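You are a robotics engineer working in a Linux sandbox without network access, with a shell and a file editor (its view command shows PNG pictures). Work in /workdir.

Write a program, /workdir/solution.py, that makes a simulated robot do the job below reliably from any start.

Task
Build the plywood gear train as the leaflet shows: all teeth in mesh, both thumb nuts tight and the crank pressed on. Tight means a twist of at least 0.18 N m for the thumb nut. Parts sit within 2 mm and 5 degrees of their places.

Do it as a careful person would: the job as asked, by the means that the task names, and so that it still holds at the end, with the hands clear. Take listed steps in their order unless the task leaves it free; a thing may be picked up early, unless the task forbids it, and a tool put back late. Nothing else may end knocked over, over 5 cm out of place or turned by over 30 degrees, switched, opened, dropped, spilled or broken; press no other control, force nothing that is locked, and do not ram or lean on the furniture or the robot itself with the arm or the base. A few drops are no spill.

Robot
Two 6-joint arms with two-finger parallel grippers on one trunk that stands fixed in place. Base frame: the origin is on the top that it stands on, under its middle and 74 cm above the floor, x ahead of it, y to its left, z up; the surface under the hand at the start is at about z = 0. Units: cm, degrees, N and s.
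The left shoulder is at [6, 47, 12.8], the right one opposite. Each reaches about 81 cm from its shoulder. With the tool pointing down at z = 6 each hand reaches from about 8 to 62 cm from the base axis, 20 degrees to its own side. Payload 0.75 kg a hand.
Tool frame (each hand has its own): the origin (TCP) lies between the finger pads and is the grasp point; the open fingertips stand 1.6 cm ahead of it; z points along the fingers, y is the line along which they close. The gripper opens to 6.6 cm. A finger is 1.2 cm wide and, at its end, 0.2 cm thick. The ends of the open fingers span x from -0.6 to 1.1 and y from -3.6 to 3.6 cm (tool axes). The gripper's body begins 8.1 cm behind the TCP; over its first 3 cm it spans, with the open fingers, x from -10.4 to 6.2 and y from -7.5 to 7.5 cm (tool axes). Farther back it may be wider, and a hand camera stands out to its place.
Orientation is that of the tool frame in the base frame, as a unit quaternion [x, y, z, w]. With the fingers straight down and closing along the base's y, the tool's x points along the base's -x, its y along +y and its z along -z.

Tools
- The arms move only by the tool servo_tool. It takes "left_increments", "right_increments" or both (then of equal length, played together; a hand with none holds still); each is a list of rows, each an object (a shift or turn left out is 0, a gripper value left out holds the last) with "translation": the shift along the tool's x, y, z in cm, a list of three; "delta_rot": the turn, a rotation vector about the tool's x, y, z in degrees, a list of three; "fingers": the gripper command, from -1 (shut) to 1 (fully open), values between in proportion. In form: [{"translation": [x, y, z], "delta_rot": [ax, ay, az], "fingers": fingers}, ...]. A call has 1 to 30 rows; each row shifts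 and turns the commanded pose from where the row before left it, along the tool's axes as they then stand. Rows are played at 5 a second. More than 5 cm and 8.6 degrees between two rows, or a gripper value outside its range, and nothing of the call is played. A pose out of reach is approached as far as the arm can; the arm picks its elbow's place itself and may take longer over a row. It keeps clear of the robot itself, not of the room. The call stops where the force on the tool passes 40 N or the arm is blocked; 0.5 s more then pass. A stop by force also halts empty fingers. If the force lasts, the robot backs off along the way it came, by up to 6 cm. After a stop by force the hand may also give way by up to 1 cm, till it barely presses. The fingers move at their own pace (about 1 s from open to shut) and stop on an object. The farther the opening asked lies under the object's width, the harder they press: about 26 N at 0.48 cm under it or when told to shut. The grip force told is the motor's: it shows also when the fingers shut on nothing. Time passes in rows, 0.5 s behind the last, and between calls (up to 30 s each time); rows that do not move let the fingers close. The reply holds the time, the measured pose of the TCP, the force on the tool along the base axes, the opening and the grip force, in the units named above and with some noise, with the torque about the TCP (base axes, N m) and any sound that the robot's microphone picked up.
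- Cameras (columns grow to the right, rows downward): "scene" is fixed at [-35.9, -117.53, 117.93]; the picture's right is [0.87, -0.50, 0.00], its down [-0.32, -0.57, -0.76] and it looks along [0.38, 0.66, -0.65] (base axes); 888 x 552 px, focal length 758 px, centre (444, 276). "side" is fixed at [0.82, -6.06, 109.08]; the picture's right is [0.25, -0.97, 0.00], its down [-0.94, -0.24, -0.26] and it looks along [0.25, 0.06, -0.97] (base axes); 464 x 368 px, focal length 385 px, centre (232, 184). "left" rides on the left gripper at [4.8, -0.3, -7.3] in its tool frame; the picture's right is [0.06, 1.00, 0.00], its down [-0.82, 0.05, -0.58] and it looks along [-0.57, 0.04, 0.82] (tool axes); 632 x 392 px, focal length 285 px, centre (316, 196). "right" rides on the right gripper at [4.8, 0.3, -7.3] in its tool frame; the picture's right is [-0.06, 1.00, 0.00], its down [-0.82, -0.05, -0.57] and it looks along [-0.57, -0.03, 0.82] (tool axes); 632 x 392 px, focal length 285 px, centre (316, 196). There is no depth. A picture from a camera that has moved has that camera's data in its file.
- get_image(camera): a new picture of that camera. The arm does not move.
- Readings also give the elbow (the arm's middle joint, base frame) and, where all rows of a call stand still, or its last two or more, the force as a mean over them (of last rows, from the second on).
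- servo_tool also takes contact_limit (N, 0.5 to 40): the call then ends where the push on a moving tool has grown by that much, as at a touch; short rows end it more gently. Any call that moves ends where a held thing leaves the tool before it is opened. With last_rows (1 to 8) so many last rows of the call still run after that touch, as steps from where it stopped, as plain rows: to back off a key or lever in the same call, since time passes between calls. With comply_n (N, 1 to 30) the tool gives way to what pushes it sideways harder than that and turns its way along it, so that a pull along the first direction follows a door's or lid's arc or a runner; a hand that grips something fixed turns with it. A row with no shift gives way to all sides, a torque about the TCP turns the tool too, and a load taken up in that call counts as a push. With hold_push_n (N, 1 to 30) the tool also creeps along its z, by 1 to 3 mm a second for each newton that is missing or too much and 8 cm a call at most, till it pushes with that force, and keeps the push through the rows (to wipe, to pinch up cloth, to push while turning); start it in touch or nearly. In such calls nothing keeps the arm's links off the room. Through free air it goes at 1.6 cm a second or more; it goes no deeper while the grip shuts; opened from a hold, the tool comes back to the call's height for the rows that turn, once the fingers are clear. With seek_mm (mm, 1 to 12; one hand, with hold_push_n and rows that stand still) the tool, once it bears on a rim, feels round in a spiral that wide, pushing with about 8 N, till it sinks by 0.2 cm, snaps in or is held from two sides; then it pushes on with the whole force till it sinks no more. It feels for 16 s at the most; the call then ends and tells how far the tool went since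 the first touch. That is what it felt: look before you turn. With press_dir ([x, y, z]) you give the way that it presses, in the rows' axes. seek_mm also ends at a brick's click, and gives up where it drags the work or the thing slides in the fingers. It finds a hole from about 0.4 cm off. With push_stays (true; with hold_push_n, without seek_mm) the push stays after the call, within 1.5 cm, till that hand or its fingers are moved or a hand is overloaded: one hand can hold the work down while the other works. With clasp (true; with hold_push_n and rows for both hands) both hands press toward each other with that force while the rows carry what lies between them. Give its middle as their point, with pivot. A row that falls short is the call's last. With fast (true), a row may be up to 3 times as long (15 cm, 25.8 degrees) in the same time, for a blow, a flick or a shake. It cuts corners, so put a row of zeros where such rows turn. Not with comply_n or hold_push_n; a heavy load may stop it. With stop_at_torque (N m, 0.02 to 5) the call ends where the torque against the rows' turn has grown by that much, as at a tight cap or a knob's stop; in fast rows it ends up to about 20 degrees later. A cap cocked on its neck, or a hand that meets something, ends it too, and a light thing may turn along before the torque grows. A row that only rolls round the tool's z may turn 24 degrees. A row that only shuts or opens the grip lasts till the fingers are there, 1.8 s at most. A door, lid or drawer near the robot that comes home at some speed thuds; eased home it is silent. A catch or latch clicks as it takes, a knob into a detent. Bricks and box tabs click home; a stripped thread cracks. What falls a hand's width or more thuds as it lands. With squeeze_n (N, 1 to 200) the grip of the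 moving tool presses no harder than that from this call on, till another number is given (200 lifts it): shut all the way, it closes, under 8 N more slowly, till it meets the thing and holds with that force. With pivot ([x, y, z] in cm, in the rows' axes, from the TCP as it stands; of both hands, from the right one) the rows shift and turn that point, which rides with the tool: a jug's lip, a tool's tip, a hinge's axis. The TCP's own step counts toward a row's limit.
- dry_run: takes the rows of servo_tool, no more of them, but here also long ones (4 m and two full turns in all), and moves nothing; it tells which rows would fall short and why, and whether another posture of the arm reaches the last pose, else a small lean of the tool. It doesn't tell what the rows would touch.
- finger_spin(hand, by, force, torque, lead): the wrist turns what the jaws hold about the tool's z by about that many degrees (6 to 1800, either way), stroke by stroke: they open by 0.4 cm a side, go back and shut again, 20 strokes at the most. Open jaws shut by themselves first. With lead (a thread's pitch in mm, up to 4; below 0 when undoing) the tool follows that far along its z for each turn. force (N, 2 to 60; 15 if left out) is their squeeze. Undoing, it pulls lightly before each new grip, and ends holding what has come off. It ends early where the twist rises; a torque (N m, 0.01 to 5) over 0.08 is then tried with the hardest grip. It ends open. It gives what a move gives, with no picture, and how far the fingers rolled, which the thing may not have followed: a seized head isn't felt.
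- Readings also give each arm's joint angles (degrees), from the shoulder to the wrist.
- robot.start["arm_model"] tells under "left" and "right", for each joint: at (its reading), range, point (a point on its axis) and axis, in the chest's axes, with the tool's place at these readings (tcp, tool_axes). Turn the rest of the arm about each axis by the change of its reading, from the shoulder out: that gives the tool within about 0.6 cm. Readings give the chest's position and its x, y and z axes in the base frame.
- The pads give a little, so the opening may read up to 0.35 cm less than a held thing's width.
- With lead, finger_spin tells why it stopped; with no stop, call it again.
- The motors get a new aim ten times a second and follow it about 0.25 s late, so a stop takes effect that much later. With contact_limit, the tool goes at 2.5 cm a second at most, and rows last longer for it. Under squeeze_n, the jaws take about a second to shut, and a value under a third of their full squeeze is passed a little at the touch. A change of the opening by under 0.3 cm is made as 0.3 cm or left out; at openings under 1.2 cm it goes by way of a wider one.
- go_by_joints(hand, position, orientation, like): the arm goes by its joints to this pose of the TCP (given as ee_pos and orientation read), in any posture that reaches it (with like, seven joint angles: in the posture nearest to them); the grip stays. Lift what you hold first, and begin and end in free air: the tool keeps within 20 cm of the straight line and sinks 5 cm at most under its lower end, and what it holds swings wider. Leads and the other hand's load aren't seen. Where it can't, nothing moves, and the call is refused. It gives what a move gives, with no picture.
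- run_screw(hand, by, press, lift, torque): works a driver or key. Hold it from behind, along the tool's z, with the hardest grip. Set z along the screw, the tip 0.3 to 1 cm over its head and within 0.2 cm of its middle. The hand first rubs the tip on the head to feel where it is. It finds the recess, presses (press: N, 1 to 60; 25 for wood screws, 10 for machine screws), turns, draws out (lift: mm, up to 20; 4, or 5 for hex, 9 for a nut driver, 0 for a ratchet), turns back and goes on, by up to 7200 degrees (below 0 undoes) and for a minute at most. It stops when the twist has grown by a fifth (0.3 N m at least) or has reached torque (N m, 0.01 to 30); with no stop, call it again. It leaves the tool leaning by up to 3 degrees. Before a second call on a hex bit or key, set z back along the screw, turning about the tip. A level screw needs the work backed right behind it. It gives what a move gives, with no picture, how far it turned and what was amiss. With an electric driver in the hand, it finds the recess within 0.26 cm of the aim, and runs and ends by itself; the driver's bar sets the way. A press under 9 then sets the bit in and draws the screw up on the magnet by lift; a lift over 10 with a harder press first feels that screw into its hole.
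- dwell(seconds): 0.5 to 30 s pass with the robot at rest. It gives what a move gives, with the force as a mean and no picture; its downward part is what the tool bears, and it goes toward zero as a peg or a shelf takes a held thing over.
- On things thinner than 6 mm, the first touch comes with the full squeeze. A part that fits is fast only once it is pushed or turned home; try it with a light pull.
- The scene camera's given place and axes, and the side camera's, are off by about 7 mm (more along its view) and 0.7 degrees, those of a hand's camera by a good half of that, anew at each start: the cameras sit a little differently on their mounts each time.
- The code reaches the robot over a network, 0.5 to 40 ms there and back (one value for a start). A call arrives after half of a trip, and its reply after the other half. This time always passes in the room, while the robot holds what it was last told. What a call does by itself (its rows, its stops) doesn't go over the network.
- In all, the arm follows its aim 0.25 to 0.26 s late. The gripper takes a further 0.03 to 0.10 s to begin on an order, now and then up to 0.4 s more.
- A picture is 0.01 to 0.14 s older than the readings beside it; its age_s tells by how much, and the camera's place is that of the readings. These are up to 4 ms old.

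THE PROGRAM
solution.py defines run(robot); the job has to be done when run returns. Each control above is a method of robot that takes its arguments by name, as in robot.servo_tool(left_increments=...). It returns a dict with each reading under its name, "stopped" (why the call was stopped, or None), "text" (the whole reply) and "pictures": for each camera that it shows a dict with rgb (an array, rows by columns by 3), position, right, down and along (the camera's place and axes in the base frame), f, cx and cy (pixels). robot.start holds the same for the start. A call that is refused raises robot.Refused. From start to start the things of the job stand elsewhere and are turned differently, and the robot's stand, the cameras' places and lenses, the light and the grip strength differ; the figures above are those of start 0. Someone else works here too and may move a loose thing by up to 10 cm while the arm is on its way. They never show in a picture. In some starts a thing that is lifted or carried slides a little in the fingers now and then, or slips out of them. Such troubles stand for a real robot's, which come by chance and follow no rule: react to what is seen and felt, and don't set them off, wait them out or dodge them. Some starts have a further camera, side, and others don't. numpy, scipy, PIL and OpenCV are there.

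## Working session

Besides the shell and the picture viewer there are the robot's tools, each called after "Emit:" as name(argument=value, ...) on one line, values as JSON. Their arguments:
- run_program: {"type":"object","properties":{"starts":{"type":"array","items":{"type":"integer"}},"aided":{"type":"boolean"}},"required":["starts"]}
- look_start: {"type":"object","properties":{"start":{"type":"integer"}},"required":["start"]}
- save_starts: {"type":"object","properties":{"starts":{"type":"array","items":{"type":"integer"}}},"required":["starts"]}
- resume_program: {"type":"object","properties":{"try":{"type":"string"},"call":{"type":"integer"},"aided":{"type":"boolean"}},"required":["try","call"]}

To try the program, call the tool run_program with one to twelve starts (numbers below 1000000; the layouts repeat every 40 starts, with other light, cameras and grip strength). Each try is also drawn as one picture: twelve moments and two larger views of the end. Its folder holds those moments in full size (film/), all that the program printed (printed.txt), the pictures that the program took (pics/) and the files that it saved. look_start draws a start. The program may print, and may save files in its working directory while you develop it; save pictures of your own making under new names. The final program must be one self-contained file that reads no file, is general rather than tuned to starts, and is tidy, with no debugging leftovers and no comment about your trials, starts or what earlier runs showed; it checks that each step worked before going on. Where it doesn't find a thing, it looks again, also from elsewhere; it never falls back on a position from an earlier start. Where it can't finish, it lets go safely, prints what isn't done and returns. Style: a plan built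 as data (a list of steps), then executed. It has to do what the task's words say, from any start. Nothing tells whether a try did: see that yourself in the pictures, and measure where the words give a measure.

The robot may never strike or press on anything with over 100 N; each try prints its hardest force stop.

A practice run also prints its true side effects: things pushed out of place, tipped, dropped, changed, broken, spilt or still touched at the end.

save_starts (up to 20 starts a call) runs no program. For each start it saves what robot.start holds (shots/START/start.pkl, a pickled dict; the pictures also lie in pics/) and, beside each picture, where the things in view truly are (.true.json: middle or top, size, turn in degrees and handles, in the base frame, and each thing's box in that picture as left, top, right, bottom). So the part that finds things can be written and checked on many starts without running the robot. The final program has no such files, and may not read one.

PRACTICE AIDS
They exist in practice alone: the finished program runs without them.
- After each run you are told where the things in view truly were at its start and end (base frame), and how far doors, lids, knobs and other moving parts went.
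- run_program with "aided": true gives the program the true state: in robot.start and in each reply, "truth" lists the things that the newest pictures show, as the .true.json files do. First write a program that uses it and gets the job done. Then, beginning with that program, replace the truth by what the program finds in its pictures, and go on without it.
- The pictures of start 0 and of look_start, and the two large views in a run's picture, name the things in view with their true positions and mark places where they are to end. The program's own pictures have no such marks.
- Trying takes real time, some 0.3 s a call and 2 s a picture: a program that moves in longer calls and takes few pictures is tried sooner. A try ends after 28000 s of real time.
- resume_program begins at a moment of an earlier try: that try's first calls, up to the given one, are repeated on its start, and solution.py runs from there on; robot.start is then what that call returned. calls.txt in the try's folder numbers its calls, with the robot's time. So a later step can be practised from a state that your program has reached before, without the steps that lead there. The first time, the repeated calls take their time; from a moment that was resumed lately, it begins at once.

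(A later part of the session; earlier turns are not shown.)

View /workdir/tmp/m.png

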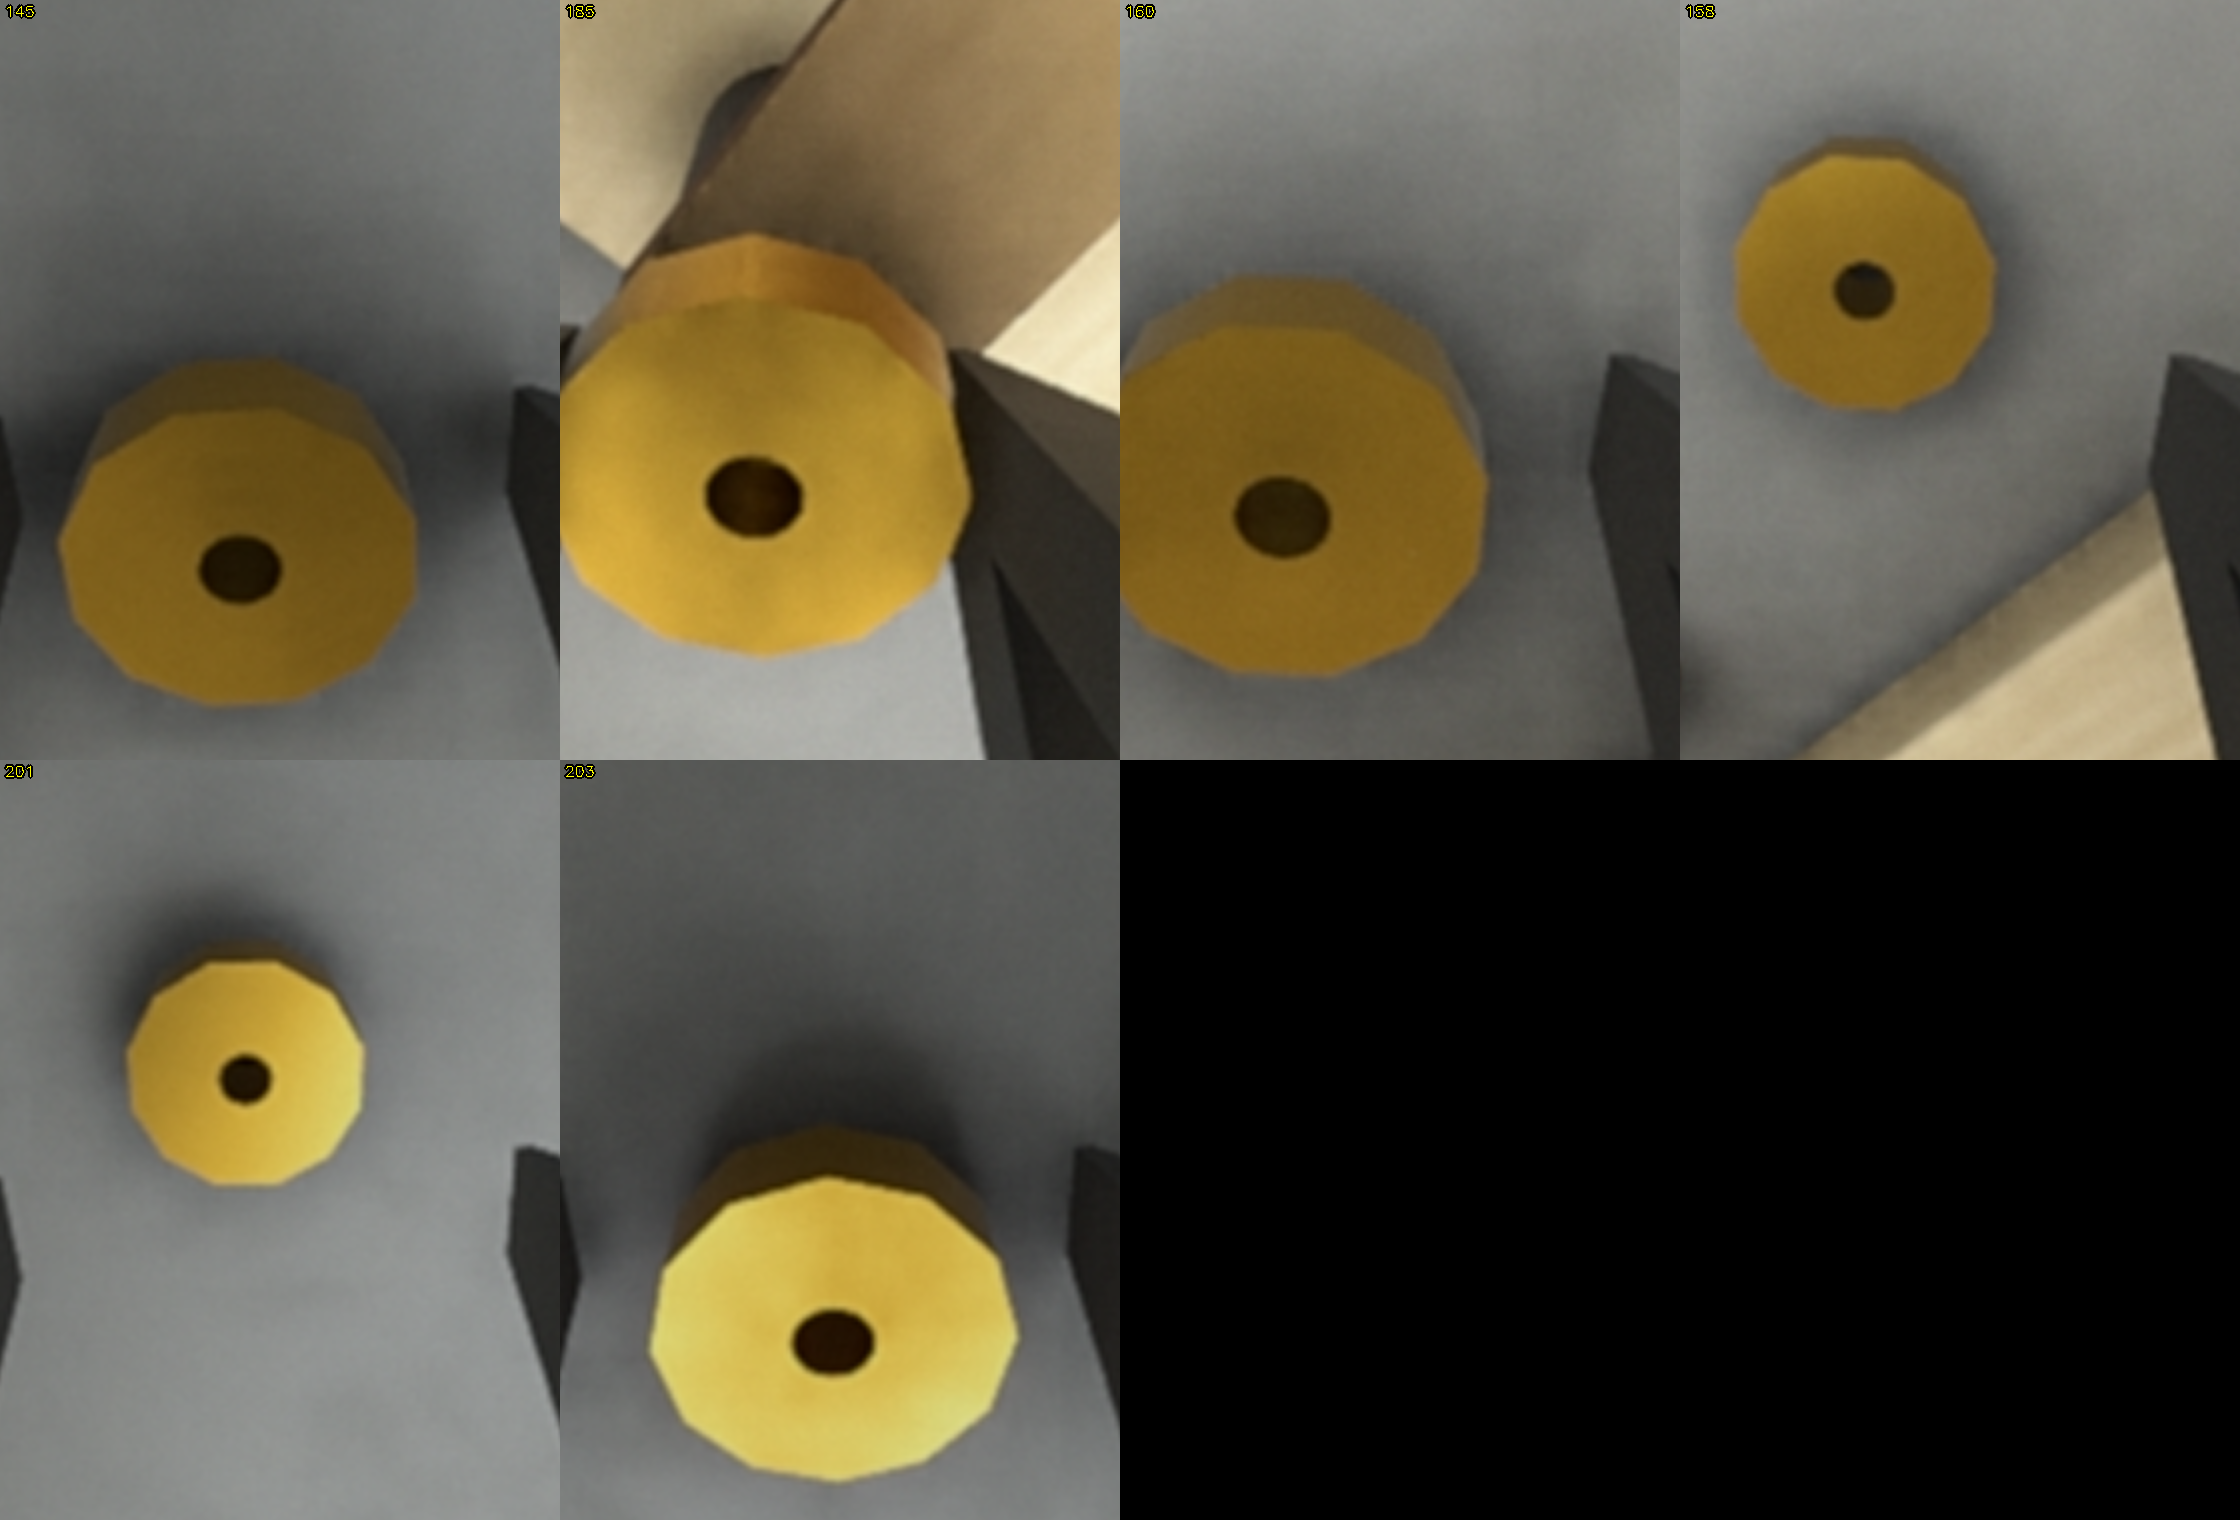

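```bash
cd /workdir; wc -l src/*.py; cat src/p0_geometry.py src/p1_vision.py
```

```text
   14 src/build.py
   58 src/hooks.py
  121 src/p0_geometry.py
  332 src/p1_vision.py
  137 src/p2_kit.py
  276 src/p3_arm.py
  179 src/p4_bench.py
  172 src/p5_ways.py
  310 src/p6_job.py
   13 src/p9_survey_test.py
   13 src/x_jit.py
    1 src/x_plan.py
 1626 total
"""Builds the plywood gear train as its leaflet shows. Units: cm, degrees, N.

The hand cameras find the plate and the parts by fitting their outlines. The same fits tell how far each
hand truly lies from its reading. Each step of PLAN takes one part, puts it on its peg and is checked by eye.
"""
import copy
from dataclasses import dataclass, replace
from functools import cached_property
from itertools import product

import cv2
import numpy as np
from scipy.linalg import block_diag
from scipy.spatial.transform import Rotation

cv2.setNumThreads(1)


class Trouble(Exception):
    """Something did not work as it should have."""


# ---------------------------------------------------------------- geometry

X, Y, Z = np.eye(3)
DOWN = np.diag([-1.0, 1.0, -1.0])


def rot(vector):
    """Rotation matrix of a rotation vector in radians."""
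    return cv2.Rodrigues(np.asarray(vector, float))[0]


def rotvec(matrix):
    """Rotation vector of a rotation matrix, in radians."""
    return Rotation.from_matrix(matrix).as_rotvec()


def turn(axis, degrees):
    return rot(np.asarray(axis) * np.radians(degrees))


def frame(place=(0, 0, 0), axes=None):
    pose = np.eye(4)
    pose[:3, 3] = place
    if axes is not None:
        pose[:3, :3] = axes
    return pose


def spun(pose, degrees):
    return pose @ frame(axes=turn(Z, degrees))


def shifted(pose, shift):
    return frame(pose[:3, 3] + shift, pose[:3, :3])


def levelled(pose):
    return frame(pose[:3, 3], turn(Z, heading(pose[:3, 0])))


def inv(pose):
    return np.linalg.inv(pose)


def carry(pose, points):
    return np.asarray(points, float) @ pose[:3, :3].T + pose[:3, 3]


def length(vector):
    return float(np.linalg.norm(vector))


def unit(vectors):
    vectors = np.asarray(vectors, float)
    return vectors / (np.linalg.norm(vectors, axis=-1, keepdims=True) + 1e-12)


def cross(a, b):
    return a[..., [1, 2, 0]] * b[..., [2, 0, 1]] - a[..., [2, 0, 1]] * b[..., [1, 2, 0]]


def wrap(angle, period=360.0):
    return (angle + period / 2) % period - period / 2


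def heading(vector):
    return np.degrees(np.arctan2(vector[1], vector[0]))


def angle_between(a, b):
    return np.degrees(np.arccos(np.clip(a @ b, -1, 1)))


def radial(angles):
    return np.stack([np.cos(angles), np.sin(angles), np.zeros_like(angles)], -1)


def difference(pose, other):
    """Shift and rotation vector that lead from other to pose."""
    return np.r_[pose[:3, 3] - other[:3, 3], rotvec(pose[:3, :3] @ other[:3, :3].T)]


def nudged(pose, step):
    return frame(pose[:3, 3] + step[:3], rot(step[3:6]) @ pose[:3, :3])


def apart(pose, other):
    """Distance and angle between two poses."""
    step = difference(pose, other)
    return length(step[:3]), np.degrees(length(step[3:]))


def attitude(yaw, tilt=0.0):
    """Axes of a tool that points down; with tilt its fingers point forward, away from its camera."""
    return turn(Z, yaw) @ turn(Y, -tilt) @ DOWN
HOOK = []  # DEV
def DEBUG(*a): [h(*a) for h in HOOK]  # DEV
LOGS = []  # DEV
def LOG(*a): [h(*a) for h in LOGS]  # DEV
from p0_geometry import *

# ---------------------------------------------------------------- solids

# Ranges of hue (degrees), saturation and value, with the table top as white and value 1.
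COLOURS = {
    "plate": ((36, 75), (0.11, 0.36), (0.65, 9)),
    "wood": ((28, 40), (0.36, 0.60), (0.55, 9)),
    "bridge": ((30, 46), (0.28, 0.52), (0.95, 9)),
    "burnt": ((15, 38), (0.42, 1.1), (0.08, 0.80)),
    "brown": ((15, 30), (0.48, 0.72), (0.30, 1.6)),
    "orange": ((17, 31), (0.68, 1.1), (0.45, 9)),
    "yellow": ((38, 58), (0.52, 1.1), (0.40, 9)),
    "green": ((75, 135), (0.28, 1.1), (0.25, 9)),
    "blue": ((195, 235), (0.35, 1.1), (0.25, 9)),
    "red": ((-12, 12), (0.45, 1.1), (0.35, 9)),
    "black": ((-999, 999), (-1, 0.40), (-1, 0.52)),
    "paper": ((-999, 999), (-1, 0.12), (1.3, 9)),
}
# Edges that are told by contrast alone: the inner side is the brighter one, or either is.
BRIGHTER, EITHER = "brighter", "either"
EDGE_TYPES = list(COLOURS) + [BRIGHTER, EITHER]


def likeness(hsv, colour):
    """How well white-balanced HSV values suit a colour, from 0 to 1."""
    hue = np.where(hsv[..., 0] > 300, hsv[..., 0] - 360, hsv[..., 0])
    result = 1.0
    for values, (low, high), soft in zip((hue, hsv[..., 1], hsv[..., 2]), COLOURS[colour], (6, 0.1, 0.2)):
        result = result * np.clip(np.minimum(values - low, high - values) / soft + 0.7, 0, 1)
    return result


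def slab(values, target, low, high):
    """The stretch of the lines from values to target that lies between low and high."""
    ends = (np.array([[low], [high]]) - values) / (target - values + 1e-9)
    return np.maximum(ends.min(0), 0.0), np.minimum(ends.max(0), 1.0)


def bore_edge(middle, radius):
    out = radial(np.linspace(0, 2 * np.pi, 28, endpoint=False))
    return middle + radius * out, cross(Z, out), -out, BRIGHTER


class Solid:
    """A piece of a body. For hiding and touching it counts as an upright cylinder, or as its box if it has one.

    Its method edges(eye) yields points, tangents, outward directions and the type of each edge seen from eye."""

    pose, box, radius, span = np.eye(4), None, 0.0, (0.0, 0.0)

    def hides(self, points, eye, margin):
        start, stop = slab(points[:, 2], eye[2], self.span[0] + 0.03, self.span[1] - 0.03)
        if self.box is None:
            ray = (eye - points)[:, :2]
            nearest = np.clip(-np.sum(points[:, :2] * ray, 1) / (np.sum(ray * ray, 1) + 1e-9), start, stop)
            gap = np.linalg.norm(points[:, :2] + nearest[:, None] * ray, axis=1)
            return (start < stop) & (gap < self.radius + margin)
        for k in (0, 1):
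            first, last = slab(points[:, k], eye[k], self.box[0, k] - margin, self.box[1, k] + margin)
            start, stop = np.maximum(start, first), np.minimum(stop, last)
        return start < stop

    def room(self, points):
        """How clear of the solid the points are. A hand keeps its height well, so room above counts fourfold."""
        if self.box is None:
            beside = np.hypot(points[:, 0], points[:, 1]) - self.radius
        else:
            beside = np.maximum(self.box[0] - points[:, :2], points[:, :2] - self.box[1]).max(1)
        return np.maximum(beside, np.maximum(4 * (points[:, 2] - self.span[1]), self.span[0] - points[:, 2]))


class Lathe(Solid):
    """A convex turned solid; its profile lists (radius, height) from the bottom up."""

    def __init__(self, profile, colour, at=(0, 0), bore=0.0, top=None):
        self.profile, self.colour, self.bore, self.top = np.array(profile, float), colour, bore, top
        self.pose = frame((*at, 0))
        self.radius = self.profile[:, 0].max()
        self.span = self.profile[0, 1], self.profile[-1, 1]
        self.points = self.radius * radial(np.radians(np.arange(0, 360, 30)))

    def edges(self, eye):
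        rise = np.diff(self.profile, axis=0)
        normals = np.vstack([[0, -1], unit(np.c_[rise[:, 1], -rise[:, 0]]), [0, 1]])
        for i, (radius, height) in enumerate(self.profile):
            out = radial(np.linspace(0, 2 * np.pi, int(16 + 24 * radius), endpoint=False))
            points, along = radius * out + height * Z, cross(Z, out)
            below, above = (n[0] * out + n[1] * Z for n in normals[i:i + 2])
            sees_below, sees_above = (np.sum(n * (eye - points), 1) > 0 for n in (below, above))
            rim = sees_below != sees_above
            yield points[rim], along[rim], (below + above)[rim], self.colour
            if self.top and i == len(rise):
                crease = sees_below & sees_above
                yield points[crease], along[crease], out[crease], self.top
        distance, bearing = np.hypot(*eye[:2]) + 1e-9, np.arctan2(eye[1], eye[0])
        for (radius, height), (wider, higher), (n_out, n_up) in zip(self.profile, rise, normals[1:]):
            cosine = (radius - n_up * (eye[2] - height) / n_out) / distance
            if abs(cosine) < 1:
                count = max(1, int(higher / 0.16))
                share = ((np.arange(count) + 0.5) / count)[:, None]
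                for out in radial(bearing + np.arccos(cosine) * np.array([-1, 1])):
                    along = np.tile(wider * out + higher * Z, (count, 1))
                    yield radius * out + height * Z + share * along, along, np.tile(out, (count, 1)), self.colour
        if self.bore and not self.span[0] < eye[2] < self.span[1]:
            yield bore_edge((0, 0, self.span[int(eye[2] > self.span[1])]), self.bore)


class Prism(Solid):
    """A flat solid; its outline runs anticlockwise and its bores are (x, y, radius)."""

    def __init__(self, outline, span, colour, side, bores=(), spacing=0.3, crease=None, rounding=0.0):
        outline = np.c_[np.array(outline, float), np.zeros(len(outline))]
        self.span, self.colour, self.side, self.bores = span, colour, side, bores
        self.crease, self.rounding = crease, rounding
        self.radius = np.linalg.norm(outline, axis=1).max()
        if not 0.9 < np.ptp(outline[:, 0]) / np.ptp(outline[:, 1]) < 1.1:
            self.box = np.array([outline.min(0)[:2], outline.max(0)[:2]])
        points, along = [], []
        for a, b in zip(outline, np.roll(outline, -1, axis=0)):
            count = max(1, int(length(b - a) / spacing))
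            points += [a + (b - a) * (k + 0.5) / count for k in range(count)]
            along += [unit(b - a)] * count
        self.points, self.along = np.array(points), np.array(along)
        self.out = cross(self.along, Z)

    def edges(self, eye):
        if self.span[0] < eye[2] < self.span[1]:
            return
        up = Z if eye[2] > self.span[1] else -Z
        near, far = self.span[::-1] if eye[2] > self.span[1] else self.span
        front = np.sum(self.out * (eye - self.points), 1) > 0
        for chosen, height, face, colour in ((~front, near, up, self.colour), (front, far, -up, self.side)):
            points, along, out = self.points[chosen] + height * Z, self.along[chosen], self.out[chosen]
            if self.rounding:
                normal = unit(cross(along, eye - points))
                normal *= np.sign(np.sum(normal * (out + face), 1))[:, None]
                points = points + self.rounding * (normal - out - face)
            yield points, along, out + face, colour
        if self.crease:
            yield self.points[front] + near * Z, self.along[front], self.out[front], self.crease
        for x, y, radius in self.bores:
            yield bore_edge((x, y, near), radius)


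class Lines(Solid):
    """Bare edges, each given as (start, end, outward direction, number of points)."""

    def __init__(self, lines, colour):
        self.lines, self.colour = lines, colour

    def edges(self, eye):
        for start, end, out, count in self.lines:
            points = np.linspace(start, end, count + 2)[1:-1]
            yield points, np.tile(end - start, (count, 1)), np.tile(out, (count, 1)), self.colour


def placed(body, pose):
    return [(solid, pose @ solid.pose) for solid in body]


def hidden(points, eye, solids, margin):
    """For each placed solid, which of the points it hides from the eye."""
    backs = [inv(pose) for _, pose in solids]
    return np.array([solid.hides(carry(back, points), carry(back, eye), margin)
                     for (solid, _), back in zip(solids, backs)], bool).reshape(len(solids), len(points))


# ---------------------------------------------------------------- pictures

class View:
    """A white-balanced picture. Its pose places the camera in the frame that the fits use."""

    def __init__(self, picture, white, pose):
        self.rgb = cv2.GaussianBlur(picture["rgb"].astype(np.float32), (0, 0), 0.6) / np.float32(white)
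        self.f, self.centre = picture["f"], np.array([picture["cx"], picture["cy"]]) - 0.5
        self.pose = pose
        self.clear = np.zeros(self.rgb.shape[:2], np.uint8)
        self.clear[2:-2, 2:-2] = 1

    @property
    def eye(self):
        return self.pose[:3, 3]

    def seen_from(self, pose):
        other = copy.copy(self)
        other.pose = pose
        return other

    def pixels(self, points):
        local = carry(inv(self.pose), points)
        return self.centre + self.f * local[..., :2] / np.maximum(local[..., 2:], 0.2)

    def on_level(self, pixel, height):
        ray = self.pose[:3, :3] @ np.r_[(pixel - self.centre) / self.f, 1]
        return self.eye + ray * (height - self.eye[2]) / min(ray[2], -0.05)

    def cover(self, points):
        """Leaves out the part of the picture that the hull of the points takes up."""
        hull = cv2.convexHull(np.round(self.pixels(points)).astype(np.int32))
        cv2.fillConvexPoly(self.clear, hull, 0)
        cv2.polylines(self.clear, [hull], True, 0, 2)

    def shows(self, pixels):
        spots = np.clip(np.round(pixels).astype(int), 0, np.array(self.clear.shape[::-1]) - 1)
        return self.clear[spots[..., 1], spots[..., 0]] > 0

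    def colours(self, pixels):
        pixels = np.float32(pixels)
        return cv2.remap(self.rgb, pixels[..., 0], pixels[..., 1], cv2.INTER_LINEAR, borderMode=cv2.BORDER_REPLICATE)

    def vote(self, points, colour):
        """For a grid of points: up to 0.6 where it has the colour, down to -0.4 where not, 0 where unseen."""
        pixels = self.pixels(points)
        return (likeness(cv2.cvtColor(self.colours(pixels), cv2.COLOR_RGB2HSV), colour) - 0.4) * self.shows(pixels)

    def blobs(self, colour):
        """Middle pixel and area of each patch of a colour."""
        mask = np.uint8(likeness(cv2.cvtColor(self.rgb, cv2.COLOR_RGB2HSV), colour) > 0.5)
        mask = cv2.morphologyEx(mask, cv2.MORPH_CLOSE, np.ones((3, 3), np.uint8)) & self.clear
        mask = cv2.morphologyEx(mask, cv2.MORPH_OPEN, np.ones((2, 2), np.uint8))
        _, _, stats, middles = cv2.connectedComponentsWithStats(mask)
        return [(middle - 0.5, area) for middle, area in zip(middles[1:], stats[1:, 4]) if area > 12]

    def edge_strength(self, pixels, normals, types, reach):
        """Along each normal: how much each offset looks like an edge of its type, and where that edge is."""
        offsets = np.arange(-reach - 3, reach + 4)
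        spots = pixels[:, None] + offsets[None, :, None] * normals[:, None]
        rgb = self.colours(spots)
        hsv, light = cv2.cvtColor(rgb, cv2.COLOR_RGB2HSV), rgb.mean(2)
        slope = np.linalg.norm(rgb[:, 2:] - rgb[:, :-2], axis=2)
        before, peak, after = slope[:, 1:-3], slope[:, 2:-2], slope[:, 3:-1]
        inner, outer = slice(1, -5), slice(5, -1)
        suits = np.ones_like(peak)
        for index in np.unique(types):
            rows, name = types == index, EDGE_TYPES[index]
            if name in COLOURS:
                like = likeness(hsv[rows], name)
                inside = np.maximum(like[:, inner], like[:, :-6])
                suits[rows] = inside * (1 - 0.75 * np.minimum(like[:, outer], like[:, 6:]))
            elif name == BRIGHTER:
                suits[rows] = np.clip(4 * (light[rows, inner] / (light[rows, outer] + 0.02) - 1.03), 0, 1)
        contrast = peak / (light[:, 3:-3] + 0.25)
        clear = self.shows(spots)
        strength = suits * contrast / (contrast + 0.15) * (contrast > 0.04) * (clear[:, inner] & clear[:, outer])
        strength *= (peak >= before) & (peak > after) & (peak >= 0.8 * np.maximum(slope[:, :-4], slope[:, 4:]))
        shift = np.clip(0.5 * (after - before) / (2 * peak - before - after + 1e-6), -0.5, 0.5)
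        return strength, offsets[3:-3] + shift

    def outline(self, solids, blockers):
        """The visible edge points of placed solids, their outward normals and types, and whose they are."""
        chunks = [np.zeros((0, 11))]
        for owner, (solid, pose) in enumerate(solids):
            for points, along, out, name in solid.edges(carry(inv(pose), self.eye)):
                if name is None:
                    continue
                tags = np.tile([EDGE_TYPES.index(name), owner], (len(points), 1))
                chunks.append(np.hstack([carry(pose, points), along @ pose[:3, :3].T, out @ pose[:3, :3].T, tags]))
        table = np.vstack(chunks)
        table = table[self.shows(self.pixels(table[:, :3]))]
        starts = table[:, :3] + 0.12 * unit(self.eye - table[:, :3])
        others = table[:, 10] != np.arange(len(solids))[:, None]
        behind = np.vstack([hidden(starts, self.eye, solids, 0.05) & others, hidden(starts, self.eye, blockers, 0.15)])
        table = table[~behind.any(0)]
        normals = unit(cross(table[:, 3:6], table[:, :3] - self.eye))
        normals *= np.sign(np.sum(normals * table[:, 6:9], 1))[:, None]
        return table[:, :3], normals, table[:, 9].astype(int), table[:, 10].astype(int)


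class Fit:
    """Fits the pose of a model to the edges in a view.

    The model is a list of (body, pose in the model, spins): a body that spins may turn about its own z.
    slack is how far the guess may be off: three shifts in cm and three turns in degrees.
    support is the share of the visible outline that lies on edges, count the number of its points that do."""

    def __init__(self, view, model, guess, slack, reaches=(12, 6, 3), blockers=()):
        self.view, self.model, self.pose, self.blockers = view, model, guess, blockers
        self.spins, self.covariance = np.zeros(len(model)), np.eye(6)
        slack = np.r_[slack[:3], np.radians([*slack[3:], *(4 if spins else 0.001 for _, _, spins in model)])]
        for reach in reaches:
            self.improve(guess, slack, reach)

    def improve(self, guess, slack, reach):
        view = self.view
        poses = [spun(self.pose @ pose, np.degrees(spin)) for (_, pose, _), spin in zip(self.model, self.spins)]
        solids = [item for (body, _, _), pose in zip(self.model, poses) for item in placed(body, pose)]
        points, normals, types, owners = view.outline(solids, self.blockers)
        self.support, self.count = 0.0, 0
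        if len(points) < 8:
            return
        owners = np.array([k for k, (body, _, _) in enumerate(self.model) for _ in body])[owners]
        rows, across = np.arange(len(points)), (normals @ view.pose[:3, :3])[:, :2]
        scale = view.f / carry(inv(view.pose), points)[:, 2] / np.linalg.norm(across, axis=1)
        pixels, across = view.pixels(points), unit(across)
        strength, offsets = view.edge_strength(pixels, across, types, reach)
        jacobian, axes = np.zeros((len(points), len(slack))), np.array(poses)[owners]
        jacobian[:, :3], jacobian[:, 3:6] = normals, cross(points - self.pose[:3, 3], normals)
        jacobian[rows, 6 + owners] = np.sum(cross(axes[:, :3, 2], points - axes[:, :3, 3]) * normals, 1)
        jacobian *= scale[:, None]
        drift, step = np.r_[difference(self.pose, guess), self.spins], np.zeros(len(slack))
        for width in np.geomspace(0.7 * reach, max(0.18 * reach, 0.6), 6):
            votes = strength * np.exp(-0.5 * ((offsets - (jacobian @ step)[:, None]) / width) ** 2)
            best = votes.argmax(1)
            weighted = jacobian.T * votes[rows, best] / max(width, 1.0) ** 2
            information = weighted @ jacobian + np.diag(slack ** -2.0)
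            step = np.linalg.solve(information, weighted @ offsets[rows, best] - drift / slack ** 2)
        self.pose, self.spins = nudged(self.pose, step), self.spins + step[6:]
        self.covariance = np.linalg.inv(information)[:6, :6]
        hits = (strength[rows, best] > 0.12) & (np.abs(offsets[rows, best] - jacobian @ step) < 1.2)
        self.count, self.support = int(hits.sum()), float(hits.mean())
        self.debug = pixels + across * (jacobian @ step)[:, None], hits  # DEV


def fit_body(view, body, guess, slack, reaches=(12, 6, 3), blockers=()):
    return Fit(view, [(body, np.eye(4), False)], guess, slack, reaches, blockers)


def find_patch(views, colour, level, depth, width):
    """The level rectangle that best covers a colour and has none of it just before it, or None."""
    along, across = np.meshgrid(np.arange(0, 66, 0.5), np.arange(-55, 55, 0.5), indexing="ij")
    grid = np.stack([along, across, np.full_like(along, level)], -1)
    rows, columns = int(2 * depth), int(2 * width)
    kernel = np.vstack([-np.ones((6, columns)), np.ones((rows, columns)), np.zeros((6, columns))])
    best, found = 0.15 * rows * columns, None
    for yaw in range(-21, 22, 3):
        points = grid @ turn(Z, yaw).T
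        votes = np.float32(np.clip(sum(view.vote(points, colour) for view in views), -0.5, 1))
        scores = cv2.filter2D(votes, -1, kernel, borderType=cv2.BORDER_CONSTANT)
        if scores.max() > best:
            best, found = scores.max(), frame(points.reshape(-1, 3)[scores.argmax()], turn(Z, yaw))
    return found
```

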